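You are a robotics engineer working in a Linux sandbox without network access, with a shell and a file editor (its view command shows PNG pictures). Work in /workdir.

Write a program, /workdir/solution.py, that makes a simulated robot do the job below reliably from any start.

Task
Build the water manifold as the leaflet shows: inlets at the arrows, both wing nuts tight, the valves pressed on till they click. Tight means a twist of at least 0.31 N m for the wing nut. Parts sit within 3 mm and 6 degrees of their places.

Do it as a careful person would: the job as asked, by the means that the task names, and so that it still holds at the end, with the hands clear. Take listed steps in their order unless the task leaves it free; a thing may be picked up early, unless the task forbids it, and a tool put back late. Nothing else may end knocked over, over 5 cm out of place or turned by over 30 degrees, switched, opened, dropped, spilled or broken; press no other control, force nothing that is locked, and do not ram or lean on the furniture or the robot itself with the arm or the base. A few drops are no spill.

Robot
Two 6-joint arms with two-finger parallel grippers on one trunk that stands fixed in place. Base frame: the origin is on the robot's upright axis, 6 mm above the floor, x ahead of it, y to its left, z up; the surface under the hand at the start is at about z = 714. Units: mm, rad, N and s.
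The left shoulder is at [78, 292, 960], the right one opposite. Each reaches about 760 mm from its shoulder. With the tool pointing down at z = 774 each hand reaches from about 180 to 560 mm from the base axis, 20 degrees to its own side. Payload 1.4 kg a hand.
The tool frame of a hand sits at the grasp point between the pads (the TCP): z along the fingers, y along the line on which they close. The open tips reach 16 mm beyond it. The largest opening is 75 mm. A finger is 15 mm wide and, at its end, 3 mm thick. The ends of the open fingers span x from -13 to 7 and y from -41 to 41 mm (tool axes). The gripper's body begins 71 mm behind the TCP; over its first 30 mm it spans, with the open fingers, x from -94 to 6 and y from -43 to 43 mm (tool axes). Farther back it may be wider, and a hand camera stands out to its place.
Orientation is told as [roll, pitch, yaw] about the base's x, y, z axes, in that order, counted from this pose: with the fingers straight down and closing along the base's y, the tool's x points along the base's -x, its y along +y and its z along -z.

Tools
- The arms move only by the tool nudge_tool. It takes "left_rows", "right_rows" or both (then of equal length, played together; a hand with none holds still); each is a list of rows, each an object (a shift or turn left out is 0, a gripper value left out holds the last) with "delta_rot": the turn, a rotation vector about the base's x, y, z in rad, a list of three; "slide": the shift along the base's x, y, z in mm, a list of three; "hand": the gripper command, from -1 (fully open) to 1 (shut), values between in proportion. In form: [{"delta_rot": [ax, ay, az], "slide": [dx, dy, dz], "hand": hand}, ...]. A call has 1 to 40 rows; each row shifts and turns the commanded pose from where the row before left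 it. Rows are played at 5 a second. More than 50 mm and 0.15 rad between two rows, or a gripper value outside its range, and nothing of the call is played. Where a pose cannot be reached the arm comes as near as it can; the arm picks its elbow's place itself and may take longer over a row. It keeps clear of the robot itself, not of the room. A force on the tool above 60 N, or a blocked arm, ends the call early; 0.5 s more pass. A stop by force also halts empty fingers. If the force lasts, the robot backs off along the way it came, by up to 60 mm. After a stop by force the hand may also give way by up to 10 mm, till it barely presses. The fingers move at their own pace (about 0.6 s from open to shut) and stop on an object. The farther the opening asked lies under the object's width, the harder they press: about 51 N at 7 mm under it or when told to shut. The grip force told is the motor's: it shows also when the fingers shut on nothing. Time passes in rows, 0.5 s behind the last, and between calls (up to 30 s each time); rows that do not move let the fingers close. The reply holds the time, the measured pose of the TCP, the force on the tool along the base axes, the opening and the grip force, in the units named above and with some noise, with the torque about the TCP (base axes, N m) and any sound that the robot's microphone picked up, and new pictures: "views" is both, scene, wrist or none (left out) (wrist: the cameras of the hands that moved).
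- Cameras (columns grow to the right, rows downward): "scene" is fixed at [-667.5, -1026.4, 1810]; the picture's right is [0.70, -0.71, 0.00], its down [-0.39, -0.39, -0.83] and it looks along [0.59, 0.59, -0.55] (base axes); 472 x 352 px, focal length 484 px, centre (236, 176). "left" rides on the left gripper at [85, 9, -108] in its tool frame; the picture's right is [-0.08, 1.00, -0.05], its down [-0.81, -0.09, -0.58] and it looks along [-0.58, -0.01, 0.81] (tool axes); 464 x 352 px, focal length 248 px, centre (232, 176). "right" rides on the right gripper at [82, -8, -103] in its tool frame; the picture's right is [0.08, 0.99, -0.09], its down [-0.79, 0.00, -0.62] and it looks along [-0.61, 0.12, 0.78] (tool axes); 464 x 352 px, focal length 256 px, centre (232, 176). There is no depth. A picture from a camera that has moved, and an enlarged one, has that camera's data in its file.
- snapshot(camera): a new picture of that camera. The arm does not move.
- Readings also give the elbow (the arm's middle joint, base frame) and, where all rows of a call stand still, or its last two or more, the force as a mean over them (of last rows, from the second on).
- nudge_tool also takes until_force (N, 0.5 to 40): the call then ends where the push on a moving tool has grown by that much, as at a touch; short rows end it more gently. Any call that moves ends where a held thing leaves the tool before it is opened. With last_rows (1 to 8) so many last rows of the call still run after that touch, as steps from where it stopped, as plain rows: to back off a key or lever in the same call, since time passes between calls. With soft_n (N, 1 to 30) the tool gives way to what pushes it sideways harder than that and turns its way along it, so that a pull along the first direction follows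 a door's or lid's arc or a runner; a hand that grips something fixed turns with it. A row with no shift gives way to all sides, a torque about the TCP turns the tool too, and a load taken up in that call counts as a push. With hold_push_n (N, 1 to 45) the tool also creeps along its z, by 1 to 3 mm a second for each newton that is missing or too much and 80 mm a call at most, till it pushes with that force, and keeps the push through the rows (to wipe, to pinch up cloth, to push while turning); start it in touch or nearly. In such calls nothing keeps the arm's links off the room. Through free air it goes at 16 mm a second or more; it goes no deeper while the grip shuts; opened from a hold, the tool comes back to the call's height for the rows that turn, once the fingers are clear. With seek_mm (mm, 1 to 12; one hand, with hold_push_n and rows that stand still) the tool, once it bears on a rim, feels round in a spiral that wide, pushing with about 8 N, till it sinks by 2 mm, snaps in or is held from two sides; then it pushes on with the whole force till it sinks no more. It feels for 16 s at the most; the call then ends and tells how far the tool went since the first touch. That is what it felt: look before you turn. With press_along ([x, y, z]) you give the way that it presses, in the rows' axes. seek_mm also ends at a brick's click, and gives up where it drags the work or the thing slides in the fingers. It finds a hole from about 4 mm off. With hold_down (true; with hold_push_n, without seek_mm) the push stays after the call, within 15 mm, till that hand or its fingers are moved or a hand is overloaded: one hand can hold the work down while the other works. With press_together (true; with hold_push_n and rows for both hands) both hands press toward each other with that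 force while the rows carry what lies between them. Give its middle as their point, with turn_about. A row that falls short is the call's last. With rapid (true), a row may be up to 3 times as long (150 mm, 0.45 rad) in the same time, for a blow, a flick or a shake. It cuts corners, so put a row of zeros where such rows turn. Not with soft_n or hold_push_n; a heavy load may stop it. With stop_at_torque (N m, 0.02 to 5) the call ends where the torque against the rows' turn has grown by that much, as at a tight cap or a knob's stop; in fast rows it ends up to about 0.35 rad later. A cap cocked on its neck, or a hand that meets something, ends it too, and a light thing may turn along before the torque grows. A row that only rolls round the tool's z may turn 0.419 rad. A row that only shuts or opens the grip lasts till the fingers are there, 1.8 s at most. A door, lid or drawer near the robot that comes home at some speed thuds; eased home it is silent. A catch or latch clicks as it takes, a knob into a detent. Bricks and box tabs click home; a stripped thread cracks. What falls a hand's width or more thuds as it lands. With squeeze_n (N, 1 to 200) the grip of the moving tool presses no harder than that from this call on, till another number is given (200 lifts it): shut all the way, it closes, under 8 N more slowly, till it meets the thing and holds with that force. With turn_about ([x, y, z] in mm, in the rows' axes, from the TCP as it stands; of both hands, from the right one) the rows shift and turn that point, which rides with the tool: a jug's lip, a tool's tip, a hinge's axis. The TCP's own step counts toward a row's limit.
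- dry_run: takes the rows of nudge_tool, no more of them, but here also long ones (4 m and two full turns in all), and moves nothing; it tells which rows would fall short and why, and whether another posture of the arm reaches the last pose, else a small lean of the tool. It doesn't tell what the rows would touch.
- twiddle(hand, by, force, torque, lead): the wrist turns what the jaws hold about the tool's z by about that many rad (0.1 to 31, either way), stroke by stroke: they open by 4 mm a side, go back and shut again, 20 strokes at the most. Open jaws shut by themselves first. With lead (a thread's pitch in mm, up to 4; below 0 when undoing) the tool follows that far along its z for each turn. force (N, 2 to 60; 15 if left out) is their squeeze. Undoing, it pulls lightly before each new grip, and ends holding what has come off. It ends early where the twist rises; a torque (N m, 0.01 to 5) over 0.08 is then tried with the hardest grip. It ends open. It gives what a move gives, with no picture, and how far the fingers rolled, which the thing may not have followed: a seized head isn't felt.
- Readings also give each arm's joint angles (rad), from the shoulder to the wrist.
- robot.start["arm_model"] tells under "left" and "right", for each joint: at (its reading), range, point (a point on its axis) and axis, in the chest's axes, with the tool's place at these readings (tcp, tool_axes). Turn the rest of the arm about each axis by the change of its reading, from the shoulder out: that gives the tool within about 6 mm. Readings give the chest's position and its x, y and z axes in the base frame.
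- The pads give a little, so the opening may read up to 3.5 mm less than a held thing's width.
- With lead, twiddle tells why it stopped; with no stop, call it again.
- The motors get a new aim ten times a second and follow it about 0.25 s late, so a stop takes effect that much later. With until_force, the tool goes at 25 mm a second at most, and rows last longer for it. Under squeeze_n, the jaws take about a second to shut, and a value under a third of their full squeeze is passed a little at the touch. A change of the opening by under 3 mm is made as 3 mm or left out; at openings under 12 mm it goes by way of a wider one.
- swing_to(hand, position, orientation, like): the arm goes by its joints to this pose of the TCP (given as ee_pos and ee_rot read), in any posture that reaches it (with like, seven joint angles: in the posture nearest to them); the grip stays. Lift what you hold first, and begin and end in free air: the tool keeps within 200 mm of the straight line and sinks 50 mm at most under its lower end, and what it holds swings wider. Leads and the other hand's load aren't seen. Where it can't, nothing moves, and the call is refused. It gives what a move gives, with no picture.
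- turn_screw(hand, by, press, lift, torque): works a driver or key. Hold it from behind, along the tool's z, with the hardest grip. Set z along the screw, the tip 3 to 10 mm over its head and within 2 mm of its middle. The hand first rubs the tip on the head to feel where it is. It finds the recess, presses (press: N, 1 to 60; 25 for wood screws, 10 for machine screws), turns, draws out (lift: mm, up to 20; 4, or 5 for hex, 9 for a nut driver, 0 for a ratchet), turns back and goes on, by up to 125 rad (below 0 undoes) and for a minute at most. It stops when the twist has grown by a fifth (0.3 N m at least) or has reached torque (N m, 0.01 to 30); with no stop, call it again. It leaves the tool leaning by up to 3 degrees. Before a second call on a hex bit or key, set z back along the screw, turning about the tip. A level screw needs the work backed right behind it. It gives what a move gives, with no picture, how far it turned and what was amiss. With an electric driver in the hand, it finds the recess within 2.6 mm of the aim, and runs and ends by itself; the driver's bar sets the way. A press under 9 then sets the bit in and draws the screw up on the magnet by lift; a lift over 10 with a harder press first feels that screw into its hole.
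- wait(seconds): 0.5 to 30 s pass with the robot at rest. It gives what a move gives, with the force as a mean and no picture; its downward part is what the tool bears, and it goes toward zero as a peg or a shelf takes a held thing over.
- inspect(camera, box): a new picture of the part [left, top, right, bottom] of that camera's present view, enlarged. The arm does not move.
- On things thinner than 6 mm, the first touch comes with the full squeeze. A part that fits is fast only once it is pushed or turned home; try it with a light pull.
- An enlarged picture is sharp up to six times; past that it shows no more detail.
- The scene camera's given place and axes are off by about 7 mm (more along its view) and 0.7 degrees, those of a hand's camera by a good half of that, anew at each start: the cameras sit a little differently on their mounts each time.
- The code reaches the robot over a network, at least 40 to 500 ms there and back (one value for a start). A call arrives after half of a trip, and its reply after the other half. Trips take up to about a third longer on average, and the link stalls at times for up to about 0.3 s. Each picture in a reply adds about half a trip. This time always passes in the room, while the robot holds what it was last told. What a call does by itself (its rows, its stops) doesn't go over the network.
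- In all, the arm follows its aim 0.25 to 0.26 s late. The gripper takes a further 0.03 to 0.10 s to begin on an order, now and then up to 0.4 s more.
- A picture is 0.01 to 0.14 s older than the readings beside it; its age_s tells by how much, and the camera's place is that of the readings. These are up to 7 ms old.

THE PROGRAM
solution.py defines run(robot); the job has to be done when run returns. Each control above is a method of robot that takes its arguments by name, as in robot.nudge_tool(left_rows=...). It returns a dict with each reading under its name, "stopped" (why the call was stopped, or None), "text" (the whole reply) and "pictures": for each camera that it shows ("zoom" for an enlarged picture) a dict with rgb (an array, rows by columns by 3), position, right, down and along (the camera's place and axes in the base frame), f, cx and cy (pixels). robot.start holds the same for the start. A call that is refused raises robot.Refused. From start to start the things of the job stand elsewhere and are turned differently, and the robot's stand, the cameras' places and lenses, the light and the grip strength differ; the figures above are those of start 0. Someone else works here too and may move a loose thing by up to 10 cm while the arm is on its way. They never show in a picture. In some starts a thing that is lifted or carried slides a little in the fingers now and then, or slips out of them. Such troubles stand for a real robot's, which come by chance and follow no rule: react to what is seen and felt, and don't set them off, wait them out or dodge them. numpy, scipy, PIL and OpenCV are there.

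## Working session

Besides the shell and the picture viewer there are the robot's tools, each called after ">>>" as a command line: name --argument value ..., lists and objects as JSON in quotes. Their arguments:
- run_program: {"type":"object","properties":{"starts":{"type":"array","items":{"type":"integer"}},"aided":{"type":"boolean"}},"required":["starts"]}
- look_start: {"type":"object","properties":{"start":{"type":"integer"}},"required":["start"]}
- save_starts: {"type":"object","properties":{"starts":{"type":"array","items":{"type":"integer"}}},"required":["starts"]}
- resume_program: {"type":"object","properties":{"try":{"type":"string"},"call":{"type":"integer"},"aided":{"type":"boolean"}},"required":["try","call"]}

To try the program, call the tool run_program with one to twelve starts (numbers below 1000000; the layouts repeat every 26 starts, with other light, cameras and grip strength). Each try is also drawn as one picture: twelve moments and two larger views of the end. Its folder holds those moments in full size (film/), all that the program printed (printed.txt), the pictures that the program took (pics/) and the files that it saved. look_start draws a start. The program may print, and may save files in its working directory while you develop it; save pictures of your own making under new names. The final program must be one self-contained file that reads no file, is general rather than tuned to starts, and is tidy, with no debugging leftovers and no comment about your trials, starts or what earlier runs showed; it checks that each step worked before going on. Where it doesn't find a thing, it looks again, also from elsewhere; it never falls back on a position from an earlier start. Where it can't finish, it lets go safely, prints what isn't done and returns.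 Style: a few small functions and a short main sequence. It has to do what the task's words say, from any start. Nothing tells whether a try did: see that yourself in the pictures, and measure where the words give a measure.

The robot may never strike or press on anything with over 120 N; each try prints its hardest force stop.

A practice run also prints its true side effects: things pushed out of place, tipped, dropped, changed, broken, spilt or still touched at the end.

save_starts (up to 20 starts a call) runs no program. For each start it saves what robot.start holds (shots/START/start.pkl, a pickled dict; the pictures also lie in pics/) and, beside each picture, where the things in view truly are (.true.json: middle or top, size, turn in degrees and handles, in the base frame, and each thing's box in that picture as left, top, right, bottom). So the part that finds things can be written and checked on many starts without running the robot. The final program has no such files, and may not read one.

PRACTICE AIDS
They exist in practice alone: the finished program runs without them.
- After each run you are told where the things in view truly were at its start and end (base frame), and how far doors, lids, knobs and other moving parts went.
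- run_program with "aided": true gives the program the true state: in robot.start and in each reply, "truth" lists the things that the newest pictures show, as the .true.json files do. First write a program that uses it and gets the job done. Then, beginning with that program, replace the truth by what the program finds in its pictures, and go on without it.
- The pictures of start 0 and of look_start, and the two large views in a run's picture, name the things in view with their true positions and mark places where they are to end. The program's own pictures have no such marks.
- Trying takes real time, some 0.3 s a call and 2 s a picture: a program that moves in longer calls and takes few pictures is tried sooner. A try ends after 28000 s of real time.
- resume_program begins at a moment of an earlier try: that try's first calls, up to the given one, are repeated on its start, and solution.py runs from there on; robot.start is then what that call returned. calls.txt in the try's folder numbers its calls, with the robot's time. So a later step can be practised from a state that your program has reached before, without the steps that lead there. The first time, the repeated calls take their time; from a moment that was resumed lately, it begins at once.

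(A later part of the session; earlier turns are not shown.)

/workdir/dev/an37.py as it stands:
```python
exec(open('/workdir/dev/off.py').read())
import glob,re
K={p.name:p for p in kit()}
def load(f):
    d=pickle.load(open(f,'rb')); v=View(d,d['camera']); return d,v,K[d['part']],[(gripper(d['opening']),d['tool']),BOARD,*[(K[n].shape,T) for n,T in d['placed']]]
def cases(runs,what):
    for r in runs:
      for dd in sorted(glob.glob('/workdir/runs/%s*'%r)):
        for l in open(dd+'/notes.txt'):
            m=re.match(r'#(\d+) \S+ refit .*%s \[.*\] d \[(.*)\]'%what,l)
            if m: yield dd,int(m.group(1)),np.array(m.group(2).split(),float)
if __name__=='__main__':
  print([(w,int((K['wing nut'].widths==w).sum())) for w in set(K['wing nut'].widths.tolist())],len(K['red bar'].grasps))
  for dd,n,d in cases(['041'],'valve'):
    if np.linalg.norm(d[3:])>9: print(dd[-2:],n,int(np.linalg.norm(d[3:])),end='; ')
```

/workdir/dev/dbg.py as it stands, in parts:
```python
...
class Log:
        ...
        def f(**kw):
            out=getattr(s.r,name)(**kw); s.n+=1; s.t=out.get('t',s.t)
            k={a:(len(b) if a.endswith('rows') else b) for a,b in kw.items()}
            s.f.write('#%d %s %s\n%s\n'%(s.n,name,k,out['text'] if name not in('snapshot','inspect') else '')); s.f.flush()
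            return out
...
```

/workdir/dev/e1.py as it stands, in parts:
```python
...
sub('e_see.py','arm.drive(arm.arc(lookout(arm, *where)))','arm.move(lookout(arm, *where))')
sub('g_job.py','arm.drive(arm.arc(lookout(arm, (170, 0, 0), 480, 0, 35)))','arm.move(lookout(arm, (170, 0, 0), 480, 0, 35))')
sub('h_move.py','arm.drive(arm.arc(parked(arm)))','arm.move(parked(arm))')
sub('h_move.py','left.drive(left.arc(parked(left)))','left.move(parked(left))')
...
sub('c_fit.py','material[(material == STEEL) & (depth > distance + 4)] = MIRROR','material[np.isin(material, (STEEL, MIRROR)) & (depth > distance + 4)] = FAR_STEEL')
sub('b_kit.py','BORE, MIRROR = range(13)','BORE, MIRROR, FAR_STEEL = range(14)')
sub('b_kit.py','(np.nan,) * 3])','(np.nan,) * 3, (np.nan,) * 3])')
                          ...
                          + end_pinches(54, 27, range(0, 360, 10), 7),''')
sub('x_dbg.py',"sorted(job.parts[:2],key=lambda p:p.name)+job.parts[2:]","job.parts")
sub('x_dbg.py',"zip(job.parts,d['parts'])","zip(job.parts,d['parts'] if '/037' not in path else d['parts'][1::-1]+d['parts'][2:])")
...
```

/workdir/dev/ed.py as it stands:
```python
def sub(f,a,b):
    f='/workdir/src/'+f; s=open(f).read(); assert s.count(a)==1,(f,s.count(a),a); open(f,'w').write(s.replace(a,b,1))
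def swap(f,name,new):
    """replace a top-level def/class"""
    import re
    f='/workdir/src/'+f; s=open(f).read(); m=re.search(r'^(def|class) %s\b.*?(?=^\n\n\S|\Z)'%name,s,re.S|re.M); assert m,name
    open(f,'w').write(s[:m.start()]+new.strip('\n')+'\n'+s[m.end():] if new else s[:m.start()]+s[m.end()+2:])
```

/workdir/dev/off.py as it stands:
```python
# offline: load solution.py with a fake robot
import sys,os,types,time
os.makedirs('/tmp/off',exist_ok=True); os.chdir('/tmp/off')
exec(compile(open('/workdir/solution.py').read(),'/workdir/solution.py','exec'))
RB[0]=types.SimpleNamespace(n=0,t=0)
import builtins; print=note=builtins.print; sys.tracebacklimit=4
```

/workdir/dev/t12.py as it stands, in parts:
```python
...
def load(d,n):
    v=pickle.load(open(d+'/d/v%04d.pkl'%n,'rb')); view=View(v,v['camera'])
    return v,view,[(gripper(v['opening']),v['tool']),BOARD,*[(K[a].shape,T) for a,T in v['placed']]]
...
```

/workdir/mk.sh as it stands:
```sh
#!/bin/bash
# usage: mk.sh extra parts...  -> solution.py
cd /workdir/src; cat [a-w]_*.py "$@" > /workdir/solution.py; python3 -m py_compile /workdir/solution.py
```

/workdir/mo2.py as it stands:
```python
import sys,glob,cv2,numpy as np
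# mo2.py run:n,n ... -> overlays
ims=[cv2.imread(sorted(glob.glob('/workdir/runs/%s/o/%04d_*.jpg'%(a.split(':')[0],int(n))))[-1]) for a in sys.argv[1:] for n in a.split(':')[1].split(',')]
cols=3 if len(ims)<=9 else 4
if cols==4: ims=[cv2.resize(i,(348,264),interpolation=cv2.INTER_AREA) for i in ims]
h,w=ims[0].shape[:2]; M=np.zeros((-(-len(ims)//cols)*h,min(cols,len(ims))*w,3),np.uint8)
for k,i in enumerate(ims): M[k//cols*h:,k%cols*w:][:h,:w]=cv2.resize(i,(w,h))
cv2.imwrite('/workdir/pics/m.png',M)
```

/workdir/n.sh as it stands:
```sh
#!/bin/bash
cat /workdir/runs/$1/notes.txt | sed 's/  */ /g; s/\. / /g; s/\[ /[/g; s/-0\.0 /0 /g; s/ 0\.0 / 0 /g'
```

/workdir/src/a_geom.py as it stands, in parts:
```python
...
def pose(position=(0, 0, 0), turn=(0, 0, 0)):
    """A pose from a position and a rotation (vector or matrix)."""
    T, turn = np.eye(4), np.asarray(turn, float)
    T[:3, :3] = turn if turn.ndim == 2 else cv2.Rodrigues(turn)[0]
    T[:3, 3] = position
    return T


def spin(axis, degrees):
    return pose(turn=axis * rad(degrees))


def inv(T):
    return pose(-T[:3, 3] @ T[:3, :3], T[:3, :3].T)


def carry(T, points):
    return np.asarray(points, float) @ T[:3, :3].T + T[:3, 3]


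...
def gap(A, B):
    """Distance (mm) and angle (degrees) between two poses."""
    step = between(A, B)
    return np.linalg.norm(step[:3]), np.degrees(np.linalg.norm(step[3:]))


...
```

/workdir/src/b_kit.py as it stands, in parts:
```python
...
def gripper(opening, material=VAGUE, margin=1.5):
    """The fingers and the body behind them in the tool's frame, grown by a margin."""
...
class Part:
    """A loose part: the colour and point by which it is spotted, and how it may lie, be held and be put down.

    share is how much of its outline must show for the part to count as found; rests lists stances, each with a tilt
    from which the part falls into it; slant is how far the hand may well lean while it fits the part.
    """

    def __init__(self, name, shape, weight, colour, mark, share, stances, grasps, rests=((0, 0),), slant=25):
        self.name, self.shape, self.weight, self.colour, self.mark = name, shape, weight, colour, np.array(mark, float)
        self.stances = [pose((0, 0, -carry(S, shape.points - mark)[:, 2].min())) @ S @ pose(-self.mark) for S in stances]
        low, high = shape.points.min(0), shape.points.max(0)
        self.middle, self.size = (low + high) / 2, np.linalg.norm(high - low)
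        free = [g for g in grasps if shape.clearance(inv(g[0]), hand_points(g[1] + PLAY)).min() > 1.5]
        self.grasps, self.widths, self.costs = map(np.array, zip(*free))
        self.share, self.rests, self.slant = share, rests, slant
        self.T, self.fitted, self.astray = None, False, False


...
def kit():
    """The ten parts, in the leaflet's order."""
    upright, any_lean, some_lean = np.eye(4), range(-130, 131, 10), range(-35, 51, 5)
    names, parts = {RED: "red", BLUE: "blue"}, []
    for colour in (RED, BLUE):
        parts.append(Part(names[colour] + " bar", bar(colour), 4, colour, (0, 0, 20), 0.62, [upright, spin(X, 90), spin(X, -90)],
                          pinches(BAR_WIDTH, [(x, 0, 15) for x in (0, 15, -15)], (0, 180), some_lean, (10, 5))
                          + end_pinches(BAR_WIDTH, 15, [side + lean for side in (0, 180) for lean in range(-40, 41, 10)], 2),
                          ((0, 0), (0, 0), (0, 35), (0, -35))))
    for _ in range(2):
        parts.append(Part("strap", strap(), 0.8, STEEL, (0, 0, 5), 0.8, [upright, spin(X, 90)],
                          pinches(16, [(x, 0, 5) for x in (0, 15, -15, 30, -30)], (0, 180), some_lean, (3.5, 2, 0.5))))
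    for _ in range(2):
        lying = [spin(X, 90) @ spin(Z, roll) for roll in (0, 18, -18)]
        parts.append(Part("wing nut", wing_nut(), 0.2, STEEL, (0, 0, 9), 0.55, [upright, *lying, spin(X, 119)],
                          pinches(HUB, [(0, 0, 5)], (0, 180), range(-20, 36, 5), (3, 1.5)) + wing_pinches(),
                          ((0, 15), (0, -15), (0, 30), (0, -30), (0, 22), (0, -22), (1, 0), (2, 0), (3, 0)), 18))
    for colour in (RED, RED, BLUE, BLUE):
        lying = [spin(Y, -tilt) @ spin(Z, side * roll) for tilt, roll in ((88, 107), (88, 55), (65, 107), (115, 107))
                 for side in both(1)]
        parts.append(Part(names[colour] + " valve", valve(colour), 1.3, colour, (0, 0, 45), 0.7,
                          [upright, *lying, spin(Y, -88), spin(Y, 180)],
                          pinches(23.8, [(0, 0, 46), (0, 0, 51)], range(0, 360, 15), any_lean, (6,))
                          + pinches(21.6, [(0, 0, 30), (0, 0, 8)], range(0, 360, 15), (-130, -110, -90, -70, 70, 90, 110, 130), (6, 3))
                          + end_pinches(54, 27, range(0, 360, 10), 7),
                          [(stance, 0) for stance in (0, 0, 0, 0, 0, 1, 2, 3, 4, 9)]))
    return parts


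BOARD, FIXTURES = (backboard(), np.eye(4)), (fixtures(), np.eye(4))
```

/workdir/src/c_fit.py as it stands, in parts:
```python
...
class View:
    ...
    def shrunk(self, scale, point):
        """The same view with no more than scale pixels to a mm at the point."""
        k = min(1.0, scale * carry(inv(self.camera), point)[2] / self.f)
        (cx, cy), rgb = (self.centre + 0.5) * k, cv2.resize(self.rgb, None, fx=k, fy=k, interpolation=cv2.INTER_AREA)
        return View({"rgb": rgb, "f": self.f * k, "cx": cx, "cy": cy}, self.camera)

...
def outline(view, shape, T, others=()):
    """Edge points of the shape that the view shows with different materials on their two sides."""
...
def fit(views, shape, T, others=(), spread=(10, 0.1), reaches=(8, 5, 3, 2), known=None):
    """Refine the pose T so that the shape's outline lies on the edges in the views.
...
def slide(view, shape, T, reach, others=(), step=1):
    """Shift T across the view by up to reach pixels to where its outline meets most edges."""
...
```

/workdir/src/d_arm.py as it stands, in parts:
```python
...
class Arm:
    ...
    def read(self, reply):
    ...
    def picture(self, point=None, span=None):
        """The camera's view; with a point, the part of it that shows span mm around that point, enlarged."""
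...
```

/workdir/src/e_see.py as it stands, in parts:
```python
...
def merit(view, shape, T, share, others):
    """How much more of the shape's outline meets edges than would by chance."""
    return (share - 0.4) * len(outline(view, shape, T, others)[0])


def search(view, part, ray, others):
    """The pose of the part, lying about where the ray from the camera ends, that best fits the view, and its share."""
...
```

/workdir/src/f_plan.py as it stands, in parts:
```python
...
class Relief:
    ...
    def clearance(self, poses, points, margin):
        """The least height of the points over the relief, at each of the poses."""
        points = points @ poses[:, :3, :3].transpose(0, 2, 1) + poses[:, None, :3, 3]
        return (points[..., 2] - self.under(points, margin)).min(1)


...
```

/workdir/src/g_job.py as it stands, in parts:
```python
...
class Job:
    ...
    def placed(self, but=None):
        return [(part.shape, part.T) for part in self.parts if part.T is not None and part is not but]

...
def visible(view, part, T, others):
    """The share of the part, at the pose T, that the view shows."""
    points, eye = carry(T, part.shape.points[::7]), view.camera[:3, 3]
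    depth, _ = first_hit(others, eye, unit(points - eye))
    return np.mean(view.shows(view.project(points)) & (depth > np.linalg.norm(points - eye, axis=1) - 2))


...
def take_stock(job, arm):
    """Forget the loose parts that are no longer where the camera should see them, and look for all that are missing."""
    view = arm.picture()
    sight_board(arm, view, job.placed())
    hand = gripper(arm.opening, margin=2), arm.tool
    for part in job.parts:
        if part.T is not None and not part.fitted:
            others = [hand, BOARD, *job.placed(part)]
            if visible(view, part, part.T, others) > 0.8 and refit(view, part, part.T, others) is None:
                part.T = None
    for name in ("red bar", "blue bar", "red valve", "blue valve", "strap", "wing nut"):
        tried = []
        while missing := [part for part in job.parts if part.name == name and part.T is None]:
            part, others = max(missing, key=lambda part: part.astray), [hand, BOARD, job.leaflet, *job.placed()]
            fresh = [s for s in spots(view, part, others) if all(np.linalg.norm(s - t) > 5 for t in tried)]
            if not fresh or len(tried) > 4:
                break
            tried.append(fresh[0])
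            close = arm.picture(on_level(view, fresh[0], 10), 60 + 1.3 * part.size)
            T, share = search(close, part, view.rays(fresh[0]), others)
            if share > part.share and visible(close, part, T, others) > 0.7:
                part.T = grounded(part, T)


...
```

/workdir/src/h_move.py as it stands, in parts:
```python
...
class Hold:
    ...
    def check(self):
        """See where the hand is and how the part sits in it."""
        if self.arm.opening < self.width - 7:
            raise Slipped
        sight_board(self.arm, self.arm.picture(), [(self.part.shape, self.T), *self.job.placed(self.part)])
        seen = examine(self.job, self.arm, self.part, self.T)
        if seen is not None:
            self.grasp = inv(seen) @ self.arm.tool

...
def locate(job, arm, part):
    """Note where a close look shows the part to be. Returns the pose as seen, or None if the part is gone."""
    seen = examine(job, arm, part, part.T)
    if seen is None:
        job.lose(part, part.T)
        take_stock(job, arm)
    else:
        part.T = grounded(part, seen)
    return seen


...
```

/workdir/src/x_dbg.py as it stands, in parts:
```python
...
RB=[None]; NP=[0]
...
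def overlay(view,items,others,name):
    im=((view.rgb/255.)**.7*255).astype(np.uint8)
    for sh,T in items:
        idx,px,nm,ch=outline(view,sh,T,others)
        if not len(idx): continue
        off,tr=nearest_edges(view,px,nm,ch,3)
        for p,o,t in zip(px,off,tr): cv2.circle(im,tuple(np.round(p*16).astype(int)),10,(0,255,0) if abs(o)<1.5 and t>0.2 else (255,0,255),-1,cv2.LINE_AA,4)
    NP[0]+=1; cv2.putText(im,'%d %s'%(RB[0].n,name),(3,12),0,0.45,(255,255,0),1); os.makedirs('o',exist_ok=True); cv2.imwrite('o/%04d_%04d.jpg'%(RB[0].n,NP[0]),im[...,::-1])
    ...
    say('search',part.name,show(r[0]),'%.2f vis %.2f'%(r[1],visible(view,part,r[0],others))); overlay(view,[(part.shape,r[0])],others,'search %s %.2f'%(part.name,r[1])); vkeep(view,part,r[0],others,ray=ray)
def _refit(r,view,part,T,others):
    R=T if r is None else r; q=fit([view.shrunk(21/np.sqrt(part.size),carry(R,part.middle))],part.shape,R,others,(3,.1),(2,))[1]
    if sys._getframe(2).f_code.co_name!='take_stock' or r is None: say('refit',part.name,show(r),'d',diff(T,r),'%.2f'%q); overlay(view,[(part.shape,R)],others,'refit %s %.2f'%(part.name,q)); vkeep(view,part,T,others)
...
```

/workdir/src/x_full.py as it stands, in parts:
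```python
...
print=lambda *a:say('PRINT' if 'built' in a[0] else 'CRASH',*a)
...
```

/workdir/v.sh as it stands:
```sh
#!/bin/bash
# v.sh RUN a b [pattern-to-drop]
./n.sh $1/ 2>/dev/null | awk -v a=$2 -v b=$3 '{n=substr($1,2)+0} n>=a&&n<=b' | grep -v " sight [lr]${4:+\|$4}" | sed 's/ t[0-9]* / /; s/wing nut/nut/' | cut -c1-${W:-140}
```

View /workdir/pics/m.png

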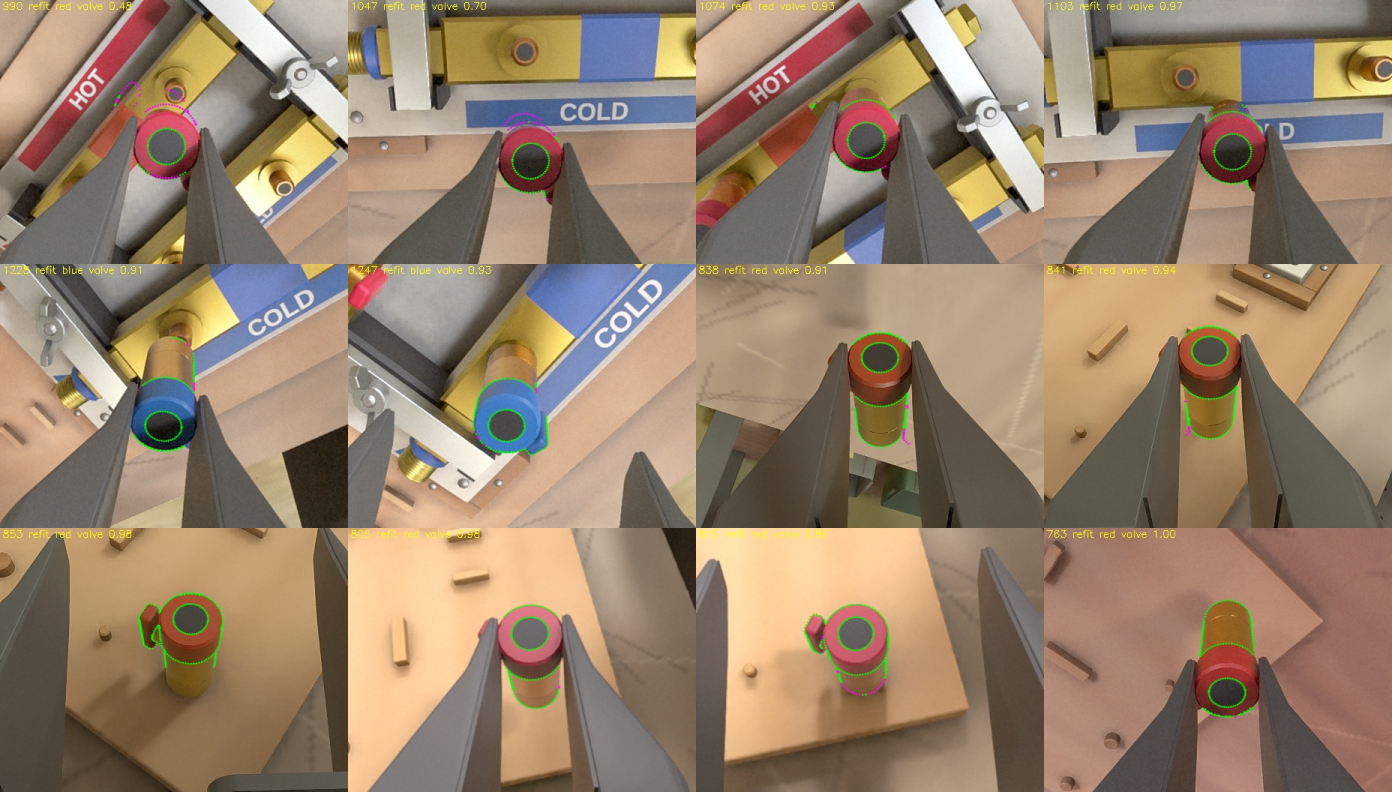

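```bash
cd /workdir && W=170 ./v.sh 041_start18 965 1022 | head -24; echo ...; W=170 ./v.sh 041_start18 1215 1300 | head -50
```

```text
#968 wiggle [46.7 -31.8 70.8 -2.9 -0.7 -176.6]
#970 wiggle [40.8 -27.4 60.2 -3.6 -2.2 -175.9]
#971 lower [4.7 11.6 0.5 2.4 -0.1 1.7] [4.5 3.5 -0.8]
#974 refit red valve [36.6 -40.3 84.9 -5.0 -4.1 -163.5] d [-3.7 3.0 0.6 4.3 3.8 15.0] 0.96
#981 descend failed [4.1 0.9 7.3 0.3 -0.4 0.9]
#983 wiggle [46.2 -31.2 81.3 -2.7 -0.8 -177.2]
#986 wiggle [37.7 -35.8 56.3 -1.4 -2.8 -176.7]
#987 lower [-2.8 8.4 -3.1 1.9 1.8 1.2] [4.5 4.9 -0.6]
#990 refit red valve [45.1 -39.6 97.3 3.8 2.2 0.6] d [-1.1 1.8 1.6 3.0 -6.5 179.1] 0.48
#993 TEXT right hand out of reach: row 15 (row 15: joint 6 at its end (1 is at the shoulder); short by 0 mm and 0.052 rad) []
#995 TEXT right hand out of reach: row 1 (row 1: joint 6 at its end (1 is at the shoulder); short by 8.0 mm and 0.035 rad) []
#998 TEXT right hand out of reach: row 16 (row 16: joint 6 at its end (1 is at the shoulder); short by 3.0 mm and 0.035 rad) []
#1000 TEXT right hand out of reach: row 1 (row 1: joint 6 at its end (1 is at the shoulder); short by 8.0 mm and 0.035 rad) []
#1002 TEXT right hand out of reach: row 6 (row 6: joint 6 at its end (1 is at the shoulder); short by 3.0 mm and 0.035 rad) []
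#1004 TEXT right hand out of reach: row 1 (row 1: joint 6 at its end (1 is at the shoulder); short by 9.0 mm and 0.035 rad) []
#1006 TEXT right hand out of reach: row 2 (row 2: joint 6 at its end (1 is at the shoulder); short by 3.0 mm and 0.035 rad) []
#1007 descend failed [-65.0 76.9 7.7 1.5 -1.2 -138.5]
#1009 TEXT right hand out of reach: row 1 (row 1: joint 6 at its end (1 is at the shoulder); short by 3.0 mm and 0.017 rad) []
#1011 TEXT right hand out of reach: row 11 (row 11: joint 6 at its end (1 is at the shoulder); short by 26.0 mm and 0.105 rad) []
#1012 wiggle [-32.8 32.6 76.3 -2.0 0.6 43.5]
#1013 TEXT right hand out of reach: row 32 (row 32: joint 6 at its end (1 is at the shoulder); short by 3.0 mm and 0.017 rad) []
#1015 TEXT right hand out of reach: row 11 (row 11: joint 6 at its end (1 is at the shoulder); short by 16.0 mm and 0.07 rad) []
#1016 wiggle [-50.1 34.4 68.4 -1.7 2.6 45.0]
#1017 TEXT right hand out of reach: row 21 (row 21: joint 6 at its end (1 is at the shoulder); short by 3.0 mm and 0.017 rad) []
...
#1216 refit blue valve [-104.1 -310.2 3.1 0 0 8.1] d [-0.1 0.7 3.0 0.6 0.3 -1.2] 0.97
#1220 take blue valve ('right', '[-1.1 1.1 55.7 -179.7 0 134.7]', 23.8, 23.1, '[-107.5 -309.1 104.1 -179.8 -0.1 143.0]')
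#1221 sight failed
#1222 refit blue valve [-106.0 -309.5 48.5 0.7 -0.4 8.3] d [0.3 0.4 0.1 0.6 -0.4 -0.0] 0.99
#1222 dest [-42.0 45.0 58.5 0 0.0 180.0] -1 0.0
#1225 refit blue valve [-42.6 47.5 108.5 -0.8 -0.4 179.8] d [-0.5 0 0.2 0.1 0.6 0.0] 0.93
#1225 dest [-42.0 45.0 58.5 0 0.0 180.0] -1 0.0
#1228 refit blue valve [-41.2 48.0 85.7 -0.8 0.3 -165.2] d [0.1 0.2 0.2 0.3 -0.2 14.7] 0.91
#1233 wiggle [-42.5 44.5 60.0 -0.1 0 180.0]
#1235 wiggle [-42.6 44.9 59.7 -0.2 0 179.9]
#1236 lower [-0.1 -0.3 1.5 0.1 -0.1 -0.1] [-1.4 -1.2 1.9]
#1236 insert True [-0.1 -0.3 1.5 0.1 -0.1 -0.1]
#1239 bear -24 [-3.3 -0.8 -5.3 -0.2 0.9 -0.1] [-0.7 -2.1 25.1] 23.0
#1240 TEXT heard: snap []
#1240 bear -32 [-4.8 -2.1 -15.4 -1.0 1.6 -0.0] [2.9 0.5 29.1] 23.1
#1241 press True [-43.7 43.2 54.0 0.3 -0.5 179.8]
#1247 refit blue valve [-42.0 44.3 58.3 -0.3 -0.1 165.3] d [1.7 1.1 4.3 0.5 -0.5 -14.5] 0.93
#1247 plan blue valve [-42.0 44.3 58.3 -0.3 -0.1 165.3] 0.39
#1250 refit blue valve [-41.0 43.3 58.3 -0.2 0.2 164.8] d [1.0 -1.0 0 -0.2 -0.3 -0.5] 0.93
#1258 take blue valve ('right', '[-1.7 1.7 56.7 -179.9 -0.2 134.8]', 23.8, 23.1, '[-41.1 43.2 120.1 178.2 0.1 -60.0]')
#1260 refit blue valve [-41.4 43.8 60.2 -0.4 0.9 -13.8] d [0.8 0.3 -0.2 -4.1 -1.7 -178.8] 0.73
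#1260 dest [-42.0 45.0 58.5 0 0.0 180.0] -1 0.0
#1261 TEXT stopped in row 27 (right hand): the held thing left the tool []
#1286 sight failed
#1297 sight failed
#1299 sight failed
```

```bash
cd /workdir && ls runs/041_start18 | head -20; grep -h -A3 "press True" runs/0{37,39,41}_*/notes.txt | grep "refit .*valve" | awk '{gsub(/\]/,"",$11); y=$11+0; y=(y<0)?y+180:y-180; printf "%.0f ", y}'; echo; cat dev/slips.py
```

```text
calls.log
calls.txt
d
film
film.png
notes.txt
o
pics
printed.txt
solution.py
2 -1 0 -0 0 0 0 -0 0 0 1 0 0 0 0 -1 -1 -0 0 0 1 -0 2 -0 -0 0 1 0 -2 0 -2 0 0 -1 0 1 0 0 -1 -0 -15 0 -1 1 -1 1 0 -0 0 -0 -0 1 0 -1 -0 -0 
import glob,re,sys
for d in sorted(glob.glob('/workdir/runs/%s_*'%sys.argv[1])):
    B=re.split(r'^#(?=\d+ )',open(d+'/calls.log').read(),flags=re.M)[1:]
    sq={}
    for i,b in enumerate(B):
        m=re.match(r"\d+ nudge_tool \{'(\w+)_rows': (\d+)",b)
        if not m: continue
        s=m.group(1); q=re.search(r"squeeze_n': (\d+)",b.split('\n')[0]); g=lambda k,b=b:re.search(s+'_'+k+r': (.*)',b).group(1)
        if q: sq[s]=(q.group(1),i+1,g('opening'),g('gripper_force'))
        if 'left the tool' in b and (sq[s][0]=='200' or len(sys.argv)>2): print(d.split('/')[-1],i+1,s,'grip',sq[s],'row',re.search(r'in row (\d+)',b).group(1),'/',m.group(2),'after',g('opening'),g('gripper_force'),g('ee_pos'),'thud' in b)
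```

```bash
cd /workdir && cat > dev/an38.py <<'E'
__name__='x'; exec(open('/workdir/dev/an37.py').read())
def two(view,part,start,others,T):
    middle, scale = carry(T, part.middle), 7 / np.sqrt(part.size)
    coarse, fine = view.shrunk(1.5 * scale, middle), view.shrunk(min(3 * scale, 2), middle)
    return coarse,fine
for dd,n,d in cases(['039','041'],'valve'):
    if np.linalg.norm(d[3:])<7: continue
    D,view,part,others=load(dd+'/d/v%04d.pkl'%n); T=D['T']
    if D['opening']<26: continue
    coarse,fine=two(view,part,T,others,T)
    gs=[slide(coarse,part.shape,T@spin(Z,t),14,others,2) for t in range(0,360,15)]
    out=[]
    for start,_ in [(T,0),gs[0],*sorted(gs,key=lambda g:-merit(coarse,part.shape,*g,others))[:2]]:
        rough=fit([coarse],part.shape,start,others,(3,.1),(5,3,2))[0]
        R,s=fit([fine],part.shape,rough,others,(3,.1),(4,3,2))[:2]
        m=len(outline(fine,part.shape,R,others)[0])
        out.append('%3d %.2f %3d %3d'%(gap(T,R)[1],s,m,(s-.6)*m))
    print(dd[-11:].replace('start',''),n,int(D['opening']),' | '.join(out))
E
python3 dev/an38.py 2>&1 | tail -60
```

```text
039_13 1251 29   4 0.21 299 -116 |  10 0.77 295  50 |  10 0.78 297  52 |  72 0.49 286 -32
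039_14 1019 40   2 0.82 286  63 |  13 0.98 285 107 |  13 0.98 285 107 |  13 0.98 285 107
039_20 780 48   8 0.86 306  80 |   8 0.86 306  80 |   8 0.86 306  80 |   8 0.86 306  79
039_22 1011 74   7 0.21 203 -78 |   7 0.79 204  38 |  70 0.59 255  -2 | 102 0.77 284  47
039_24 1017 47  18 0.94 211  72 |  18 0.94 212  72 | 120 0.93 172  56 |  18 0.95 209  72
041_18 791 48   4 0.27 194 -64 |   2 0.41 163 -30 |  40 0.43 232 -39 |  25 0.75 269  40
041_18 793 48   8 0.91 260  81 |   8 0.91 260  81 |   8 0.91 260  81 |  13 0.67 300  19
041_18 1247 75   2 0.78 224  39 |   1 0.79 224  41 |  59 0.83 212  48 |  14 0.96 198  70
041_19 853 74   1 0.93 187  62 |   1 0.94 187  62 |  74 0.98 246  93 |  16 0.97 183  67
041_19 856 47   0 0.06 212 -113 |   6 0.73 198  25 |  10 0.79 181  34 |  93 0.22 276 -105
041_19 858 47   9 0.99 190  74 |   6 0.92 192  60 |   6 0.92 192  60 | 134 0.71 174  18
041_19 928 48   9 0.95 312 109 |   9 0.95 312 109 |   9 0.95 309 108 |  19 0.79 302  57
041_19 946 74   1 0.95 161  56 |   1 0.95 161  56 |  77 0.94 234  79 |  60 0.98 158  60
041_22 815 74   1 0.59 268  -1 |   1 0.59 268  -1 | 177 0.86 240  61 |  42 0.80 229  46
041_25 775 75   1 0.90 225  67 |   1 0.90 225  67 |  45 1.00 233  92 |   1 0.90 225  67
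041_25 808 74   1 0.80 233  47 |   1 0.80 233  47 |  88 0.99 234  91 |  88 0.99 234  90
041_25 844 75   0 0.74 221  31 |   9 0.71 225  23 |  66 0.81 274  57 |  59 0.85 269  68
/041_9 996 74   2 0.18 227 -95 |   7 0.78 230  42 |  50 0.94 249  85 |  35 0.85 238  60
```

```bash
cd /workdir && python3 mo2.py 039_start22:1011 041_start18:791,793 041_start19:856,858,946 041_start25:775,844 041_start9:996
```

```text
(no output)
```

View /workdir/pics/m.png

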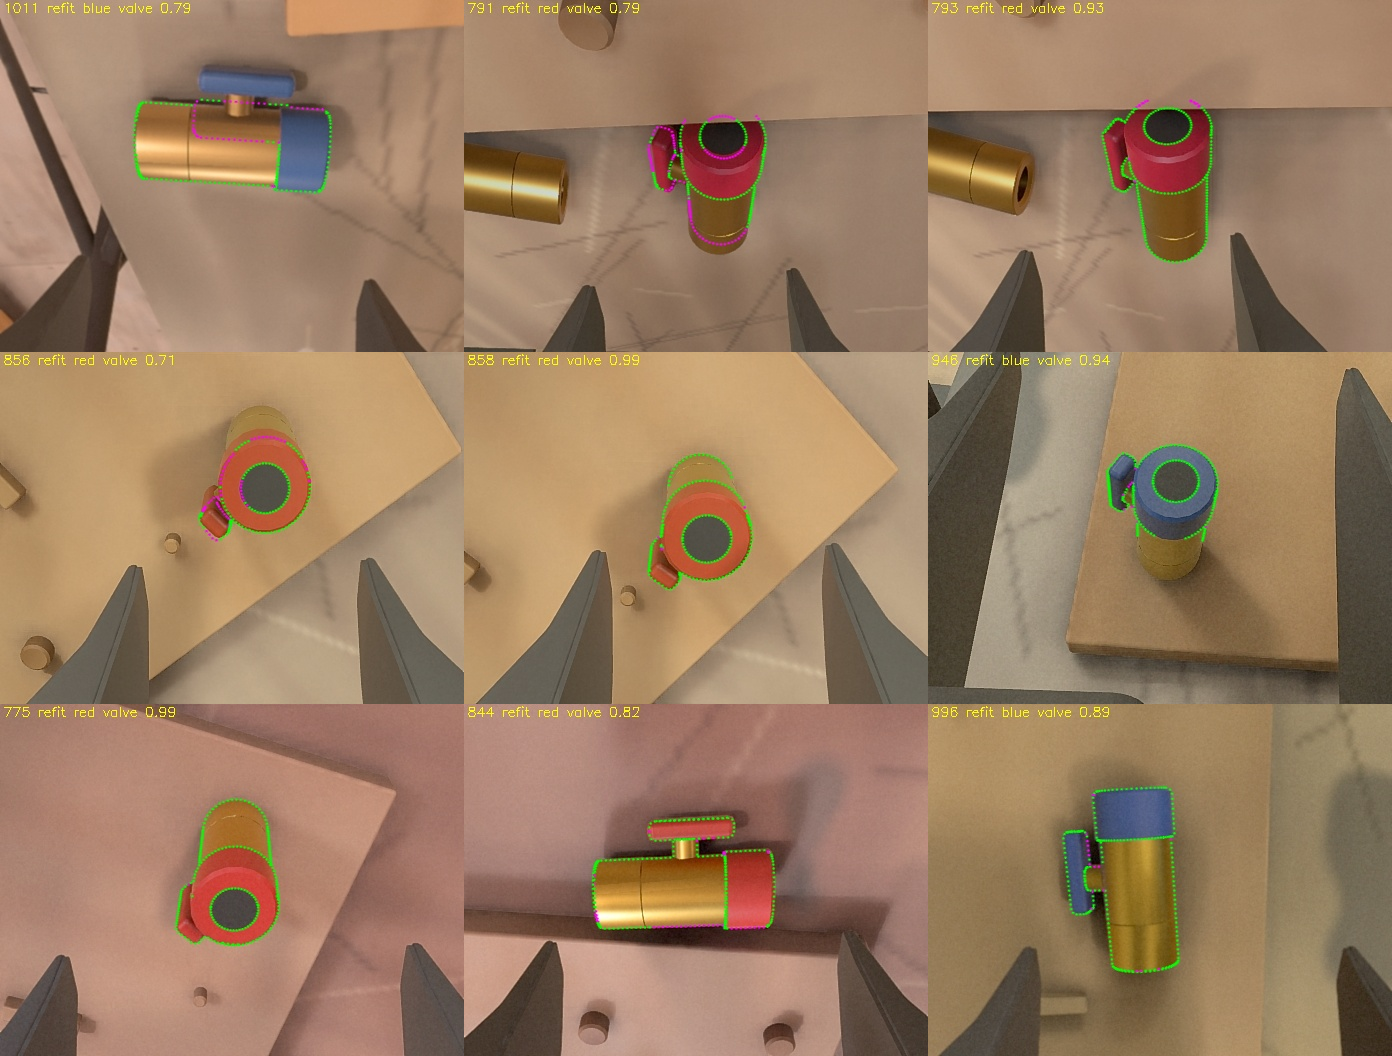

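```bash
cd /workdir/dev && cat > e2.py <<'E'
from ed import *
swap('g_job.py','refit','''
def refit(view, part, T, others, turns):
    """The pose near T at which the view shows the part, which may have made one of the turns, or None."""
    middle, scale = carry(T, part.middle), 7 / np.sqrt(part.size)
    coarse, fine = view.shrunk(1.5 * scale, middle), view.shrunk(min(3 * scale, 2), middle)
    for _ in range(3):
        guesses, fits = [slide(coarse, part.shape, T @ turn, 14, others, 2) for turn in turns], []
        for start, _ in [(T, 0), *sorted(guesses, key=lambda g: -merit(coarse, part.shape, *g, others))[:3]]:
            rough = fit([coarse], part.shape, start, others, (3, 0.1), (5, 3, 2))[0]
            fits.append(fit([fine], part.shape, rough, others, (3, 0.1), (4, 3, 2))[:2])
        T, share = max(fits, key=lambda f: merit(fine, part.shape, *f, others))
        if not 0.55 < share < 0.88:
            break
    return T if share > min(part.share - 0.05, 0.6) else None
''')
swap('g_job.py','examine','''
def examine(job, arm, part, T, turns):
    """Take a close look at a part that should be at T. Returns its pose, or None if it isn't there."""
    view = arm.picture(carry(T, part.middle), 1.6 * part.size)
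    return refit(view, part, T, [(gripper(arm.opening), arm.tool), BOARD, *job.placed(part)], turns)
''')
sub('g_job.py','refit(view, part, part.T, others) is None','refit(view, part, part.T, others, [np.eye(4)]) is None')
sub('h_move.py','''        seen = examine(self.job, self.arm, self.part, self.T)
''','''        pads = self.grasp @ pose(13 * Z)
        pivots = [pads @ spin(Y, angle) @ inv(pads) for angle in range(-24, 25, 8)]
        seen = examine(self.job, self.arm, self.part, self.T, pivots)
''')
sub('h_move.py','seen = examine(job, arm, part, part.T)','seen = examine(job, arm, part, part.T, part.turns)')
sub('b_kit.py','''from which the part falls into it; slant is how far the hand may well lean while it fits the part.''',
'''from which the part falls into it; slant is how far the hand may well lean while it fits the part; rolls are the
    turns about its own axis that it may make unseen.''')
sub('b_kit.py','rests=((0, 0),), slant=25):','rests=((0, 0),), slant=25, rolls=(0,)):')
sub('b_kit.py','self.share, self.rests, self.slant = share, rests, slant','self.share, self.rests, self.slant, self.turns = share, rests, slant, [spin(Z, roll) for roll in rolls]')
sub('b_kit.py','(1, 0), (2, 0), (3, 0)), 18))','(1, 0), (2, 0), (3, 0)),\n                          slant=18, rolls=range(-45, 46, 15)))')
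sub('b_kit.py','(0, 0, 0, 0, 0, 1, 2, 3, 4, 9)]))','(0, 0, 0, 0, 0, 1, 2, 3, 4, 9)], rolls=range(0, 360, 15)))')
sub('x_dbg.py','def _refit(r,view,part,T,others):','def _refit(r,view,part,T,others,turns):')
E
python3 e2.py && cd .. && ./mk.sh x_dbg.py x_full.py && cat > dev/an39.py <<'E'
__name__='x'; exec(open('/workdir/dev/an37.py').read())
_r=refit.__closure__[[c.cell_contents.__name__ for c in refit.__closure__].index('refit')].cell_contents
def q(view,part,R,others): return fit([view.shrunk(min(2,21/np.sqrt(part.size)),carry(R,part.middle))],part.shape,R,others,(3,.1),(2,))[1]
part_=sys.argv[1]; N=0; t0=time.time()
for dd in sorted(glob.glob('/workdir/runs/041*')):
  for l in open(dd+'/notes.txt'):
    m=re.match(r'#(\d+) \S+ refit .*(?:%s) (None|\[.*?\]) d .* (\S+)$'%part_,l.strip())
    if not m: continue
    n=int(m.group(1)); D,view,part,others=load(dd+'/d/v%04d.pkl'%n); T=D['T']
    if not re.search(part_,part.name): continue
    old=None if m.group(2)=='None' else np.array(m.group(2)[1:-1].split(),float)
    if old is not None: old=pose(old[:3],Rotation.from_euler('xyz',old[3:],degrees=True).as_matrix())
    if old is not None and float(m.group(3))>.88 and gap(old,T)[1]<6: continue
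    g=inv(T)@D['tool']; held=part.shape.clearance(T,carry(D['tool'],[(0,0,14)]))[0]<6
    pads=g@pose(13*Z); turns=[pads@spin(Y,a)@inv(pads) for a in range(-24,25,8)] if held else part.turns
    R=_r(view,part,T,others,turns); N+=1
    if (R is None)!=(old is None) or R is not None and (gap(R,old)[1]>5 or np.linalg.norm(carry(R,part.middle)-carry(old,part.middle))>2):
        RB[0].n=n; overlay(view,[(part.shape,T if R is None else R)],others,dd[-2:])
        print(dd[-2:],n,'H' if held else '-','old',old is not None and '%.0f %.0f %.2f'%(*gap(T,old),q(view,part,old,others)),'new',R is not None and '%.0f %.0f %.2f'%(*gap(T,R),q(view,part,R,others)))
print(N,(time.time()-t0)/N)
E
rm -rf /tmp/off/o; (python3 dev/an39.py valve > /tmp/a1.txt 2>&1 & python3 dev/an39.py 'bar|strap' > /tmp/a2.txt 2>&1; wait); tail -50 /tmp/a1.txt; tail -20 /tmp/a2.txt
```

```text
17 786 - old False new 19 169 0.83
18 791 - old 7 26 0.82 new 9 24 0.90
18 974 H old 5 16 0.95 new 5 6 0.95
18 990 H old 3 179 0.45 new 14 19 0.97
18 1022 H old 3 29 0.69 new 14 15 0.86
18 1047 H old 2 166 0.73 new 17 18 0.84
18 1050 H old 2 1 0.74 new 6 7 0.99
18 1074 H old 1 135 0.94 new 0 1 1.00
18 1103 H old 0 135 0.97 new 6 6 0.73
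18 1228 H old 0 15 0.90 new 1 1 0.91
18 1260 H old 1 179 0.73 new 1 2 0.89
19 838 H old 2 165 0.91 new 2 1 1.00
19 841 H old 0 89 0.93 new 1 1 0.92
19 856 - old 12 10 0.76 new 13 9 0.75
19 934 H old 1 79 0.90 new 1 1 0.85
22 805 H old 2 180 0.95 new 2 2 0.98
25 763 H old 0 45 1.00 new 1 0 1.00
25 787 H old 0 178 0.95 new 0 0 0.98
25 790 H old 0 180 1.00 new 0 0 0.78
25 793 H old 0 180 0.90 new 0 0 0.99
25 796 H old 0 90 1.00 new 0 0 0.78
58 0.5877730764191726
11 179 H old False new 4 1 0.63
11 182 H old 2 3 0.69 new 5 1 0.65
17 223 H old 1 1 0.80 new 4 4 0.80
17 229 H old 2 2 0.61 new 4 2 0.62
19 146 H old 1 2 0.73 new 4 3 0.63
25 159 H old 4 2 0.85 new 7 7 0.91
25 162 H old 1 3 0.74 new 2 1 0.78
25 204 H old False new 2 3 0.67
t3 200 H old 2 3 0.60 new False
t3 216 H old 1 1 0.65 new False
t3 256 H old 3 2 0.63 new False
t3 282 H old 1 1 0.75 new 4 3 0.63
t7 67 - old 2 1 0.59 new False
t7 79 H old False new 1 1 0.64
t7 210 H old 0 0 0.68 new 6 5 0.71
t7 262 H old 1 1 0.60 new 4 5 0.62
182 0.4685684350820688
```

```bash
cd /workdir/dev && cat > e2.py <<'E'
from ed import *
swap('g_job.py','refit','''
def refit(view, part, T, others, turns):
    """The pose near T at which the view shows the part, or None. One of the turns is believed if it fits far better."""
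    middle, scale = carry(T, part.middle), 7 / np.sqrt(part.size)
    coarse, fine = view.shrunk(1.5 * scale, middle), view.shrunk(min(3 * scale, 2), middle)
    best, fits = T, []
    for _ in range(3):
        before, guesses = best, [slide(coarse, part.shape, best @ turn, 14, others, 2) for turn in turns]
        for start, _ in [(best, 0), *sorted(guesses, key=lambda g: -merit(coarse, part.shape, *g, others))[:3]]:
            rough = fit([coarse], part.shape, start, others, (3, 0.1), (5, 3, 2))[0]
            seen, share, _ = fit([fine], part.shape, rough, others, (3, 0.1), (4, 3, 2))
            trust = 1 - min(gap(T, seen)[1] / 40, 0.15)
            fits.append((trust * merit(fine, part.shape, seen, share, others), seen, share))
        _, best, share = max(fits, key=lambda f: f[0])
        if not 0.55 < share < 0.88 or max(gap(before, best)) < 5:
            break
    return best if share > min(part.share - 0.05, 0.6) else None
''')
E
python3 e2.py && cd .. && ./mk.sh x_dbg.py x_full.py; rm -rf /tmp/off/o; (python3 dev/an39.py 'valve|nut' > /tmp/a1.txt 2>&1 & python3 dev/an39.py 'bar|strap' > /tmp/a2.txt 2>&1; wait); tail -70 /tmp/a1.txt | paste - - ; echo; tail -20 /tmp/a2.txt | paste - -
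```

```text
t1 486 - old 3 30 0.71 new 3 3 0.72	t1 493 H old 1 17 0.75 new 1 3 0.64
t1 496 H old 2 12 0.95 new 1 2 0.86	t1 499 H old 1 14 0.74 new 0 1 0.75
11 241 H old 2 6 0.84 new 1 3 0.87	11 488 - old 1 5 0.76 new 1 5 0.83
17 786 - old False new 19 170 0.84	18 549 H old 1 8 0.89 new 1 3 0.95
18 791 - old 7 26 0.82 new 9 24 0.90	18 974 H old 5 16 0.95 new 5 6 0.95
18 990 H old 3 179 0.45 new 14 19 0.97	18 1022 H old 3 29 0.69 new 14 15 0.86
18 1047 H old 2 166 0.73 new 17 18 0.86	18 1074 H old 1 135 0.94 new 0 1 1.00
18 1103 H old 0 135 0.97 new 0 0 0.77	18 1228 H old 0 15 0.90 new 1 1 0.91
18 1260 H old 1 179 0.73 new 1 2 0.89	19 206 - old 1 9 0.82 new 1 1 0.78
19 215 H old 2 13 0.71 new 6 8 0.72	19 218 H old 2 16 0.73 new 1 3 0.67
19 241 H old 0 1 0.77 new 1 4 0.77	19 838 H old 2 165 0.91 new 2 1 1.00
19 841 H old 0 89 0.93 new 1 1 0.92	19 934 H old 1 79 0.90 new 1 0 0.86
22 269 H old 3 8 0.96 new 1 2 0.93	22 272 H old 1 30 0.73 new 1 6 0.74
22 805 H old 2 180 0.95 new 2 2 0.98	25 763 H old 0 45 1.00 new 1 0 1.00
25 787 H old 0 178 0.95 new 0 0 0.98	25 790 H old 0 180 1.00 new 0 0 0.78
25 793 H old 0 180 0.90 new 0 0 0.99	25 796 H old 0 90 1.00 new 0 0 0.78
t3 335 - old 2 24 0.93 new 1 4 0.91	t3 342 H old 2 24 0.94 new 1 4 0.94
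t3 373 H old 1 1 0.73 new 1 9 0.87	t7 294 H old 2 10 0.95 new 1 2 0.98
239 0.2336311100915885	

11 179 H old False new 3 1 0.60	19 146 H old 1 2 0.73 new 2 3 0.63
25 162 H old 1 3 0.74 new 2 1 0.79	25 204 H old False new 2 4 0.67
t7 67 - old 2 1 0.59 new False	t7 79 H old False new 1 1 0.65
182 0.17491041958987058	
```

```bash
cd /workdir && mkdir -p runs/off && rm -rf runs/off/o && cp -r /tmp/off/o runs/off/ && python3 mo2.py off:786,493,215,218,272,373,179,204,67
```

```text
(no output)
```

View /workdir/pics/m.png

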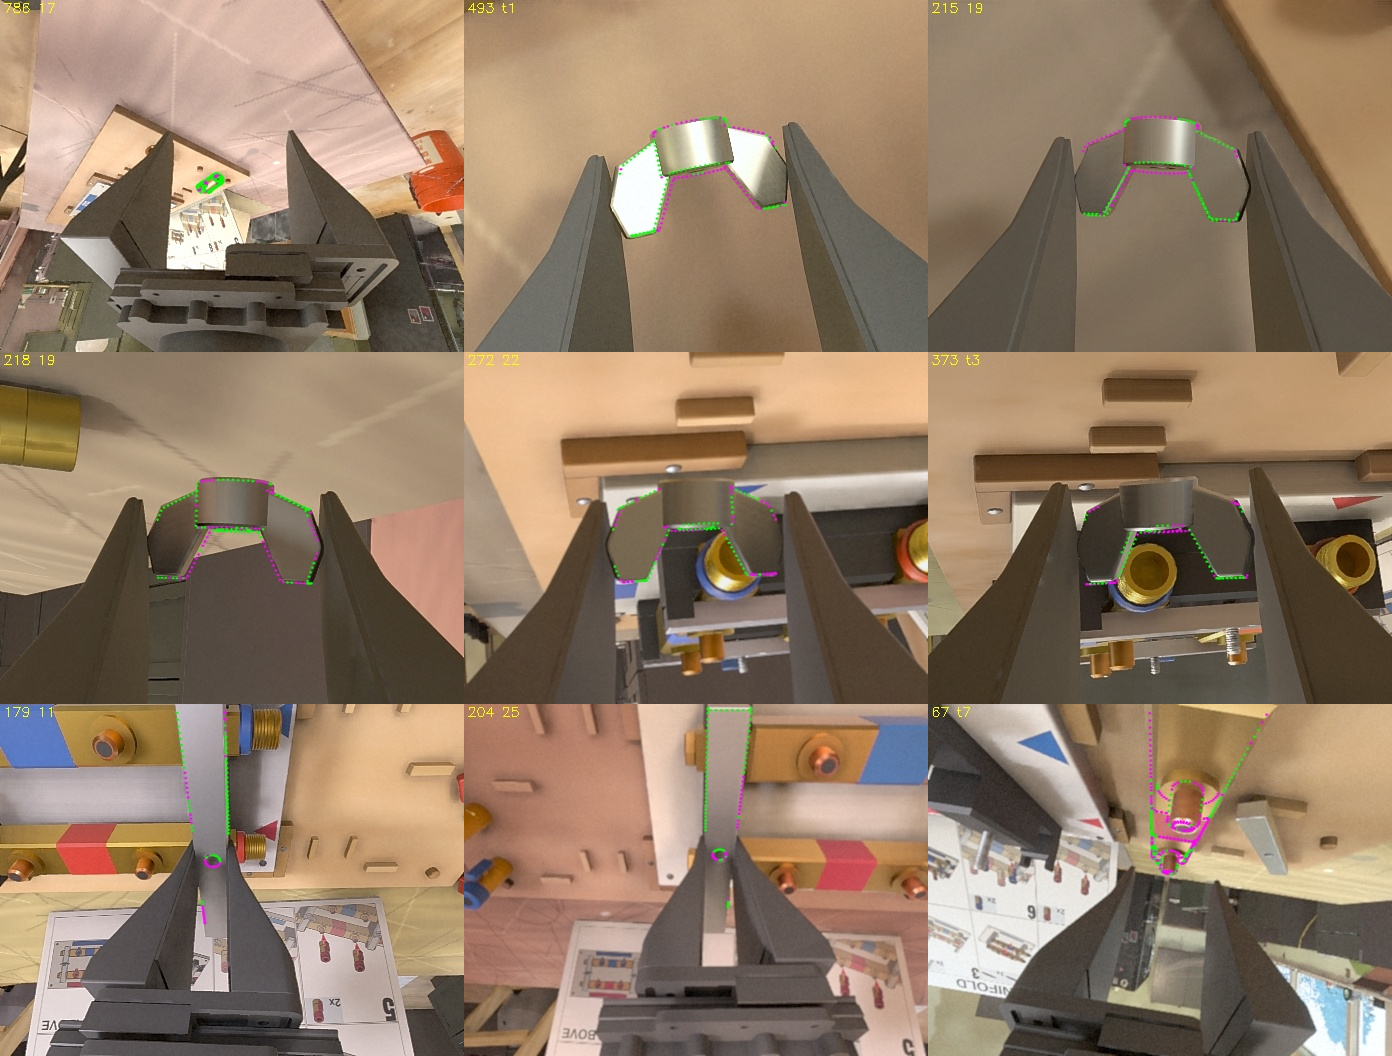

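```bash
cd /workdir && cat > dev/an40.py <<'E'
__name__='x'; exec(open('/workdir/dev/an37.py').read())
import inspect as I
src=open('/workdir/src/g_job.py').read(); src=src[src.index('def refit'):src.index('def examine')].replace('return best if share > min(part.share - 0.05, 0.6) else None','return best,share,len(outline(fine,part.shape,best,others)[0])'); exec(src)
rng=np.random.default_rng(0); out={}
for dd in sorted(glob.glob('/workdir/runs/%s*'%sys.argv[1])):
  for l in open(dd+'/notes.txt'):
    m=re.match(r'#(\d+) \S+ refit .* (None|\[.*?\]) d .* (\S+)$',l.strip())
    if not m: continue
    n=int(m.group(1)); D,view,part,others=load(dd+'/d/v%04d.pkl'%n); T=D['T']
    if part.shape.clearance(T,carry(D['tool'],[(0,0,14)]))[0]<6 or 'ray' in D: continue
    k=part.name.split()[-1]
    R,s,c=refit(view,part,T,others,part.turns); out.setdefault(k,[[],[]])[0].append((round(s,2),dd[-11:].replace('start','').strip('/'),n))
    for _ in range(6):
        a=rng.uniform(0,6.28); F=pose(np.array([np.cos(a),np.sin(a),0])*{'bar':70,'strap':50,'nut':32,'valve':45}[k])@T
        if part.shape.clearance(T,carry(F,part.shape.points)).min()>{'bar':25,'strap':20,'nut':4,'valve':12}[k] and visible(view,part,F,others)>.6:
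            R,s,c=refit(view,part,F,others,part.turns); out[k][1].append(round(s,2)); break
for k,(a,b) in out.items(): print(k,len(a),'low:',sorted(a)[:7],'\n   absent',len(b),sorted(b)[-10:],np.median(b))
E
(python3 dev/an40.py 039 > /tmp/a1.txt 2>&1 & python3 dev/an40.py 041 > /tmp/a2.txt 2>&1; wait); tail -12 /tmp/a1.txt /tmp/a2.txt 2>/dev/null || (tail -n 12 /tmp/a1.txt; tail -n 12 /tmp/a2.txt)
```

```text
bar 73 low: [(0.64, '039_15', 81), (0.66, '039_13', 67), (0.66, '039_14', 94), (0.66, '039_18', 99), (0.68, '039_13', 61), (0.69, '039_13', 57), (0.69, '039_15', 67)] 
   absent 21 [0.23, 0.24, 0.26, 0.26, 0.26, 0.29, 0.3, 0.31, 0.37, 0.39] 0.22
strap 45 low: [(0.78, '039_17', 342), (0.83, '039_22', 277), (0.86, '039_22', 235), (0.87, '039_17', 294), (0.87, '039_24', 231), (0.89, '039_13', 532), (0.89, '039_16', 142)] 
   absent 44 [0.47, 0.49, 0.5, 0.52, 0.53, 0.56, 0.58, 0.59, 0.6, 0.61] 0.15000000000000002
nut 138 low: [(0.02, '039_21', 507), (0.25, '039_23', 236), (0.46, '039_19', 281), (0.63, '039_17', 787), (0.64, '039_22', 551), (0.65, '039_17', 789), (0.66, '039_23', 320)] 
   absent 131 [0.29, 0.29, 0.31, 0.33, 0.35, 0.35, 0.37, 0.41, 0.41, 0.42] 0.12
valve 225 low: [(0.33, '039_19', 282), (0.33, '039_19', 282), (0.75, '039_21', 944), (0.78, '039_22', 900), (0.8, '039_13', 1251), (0.8, '039_24', 935), (0.81, '039_21', 961)] 
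   absent 96 [0.3, 0.3, 0.31, 0.32, 0.33, 0.33, 0.34, 0.36, 0.4, 0.42] 0.175
bar 83 low: [(0.49, '041_7', 55), (0.5, '041_7', 67), (0.63, '041_15', 130), (0.65, '041_9', 106), (0.68, '041_7', 97), (0.69, '041_1', 66), (0.69, '041_1', 95)] 
   absent 11 [0.09, 0.13, 0.14, 0.17, 0.17, 0.19, 0.19, 0.22, 0.22, 0.24] 0.17
strap 42 low: [(0.8, '041_3', 331), (0.84, '041_17', 249), (0.84, '041_22', 258), (0.84, '041_7', 284), (0.85, '041_11', 229), (0.85, '041_17', 291), (0.87, '041_19', 196)] 
   absent 41 [0.26, 0.27, 0.4, 0.42, 0.47, 0.49, 0.49, 0.53, 0.55, 0.6] 0.17
nut 87 low: [(0.01, '041_18', 564), (0.06, '041_11', 524), (0.08, '041_11', 529), (0.19, '041_3', 986), (0.23, '041_1', 638), (0.28, '041_19', 200), (0.36, '041_18', 514)] 
   absent 84 [0.27, 0.27, 0.27, 0.28, 0.28, 0.31, 0.35, 0.39, 0.45, 0.46] 0.11
valve 103 low: [(0.4, '041_19', 201), (0.49, '041_3', 905), (0.52, '041_3', 851), (0.57, '041_3', 917), (0.79, '041_19', 856), (0.81, '041_18', 1190), (0.81, '041_9', 946)] 
   absent 73 [0.28, 0.29, 0.29, 0.31, 0.32, 0.33, 0.37, 0.4, 0.43, 0.44] 0.14
```

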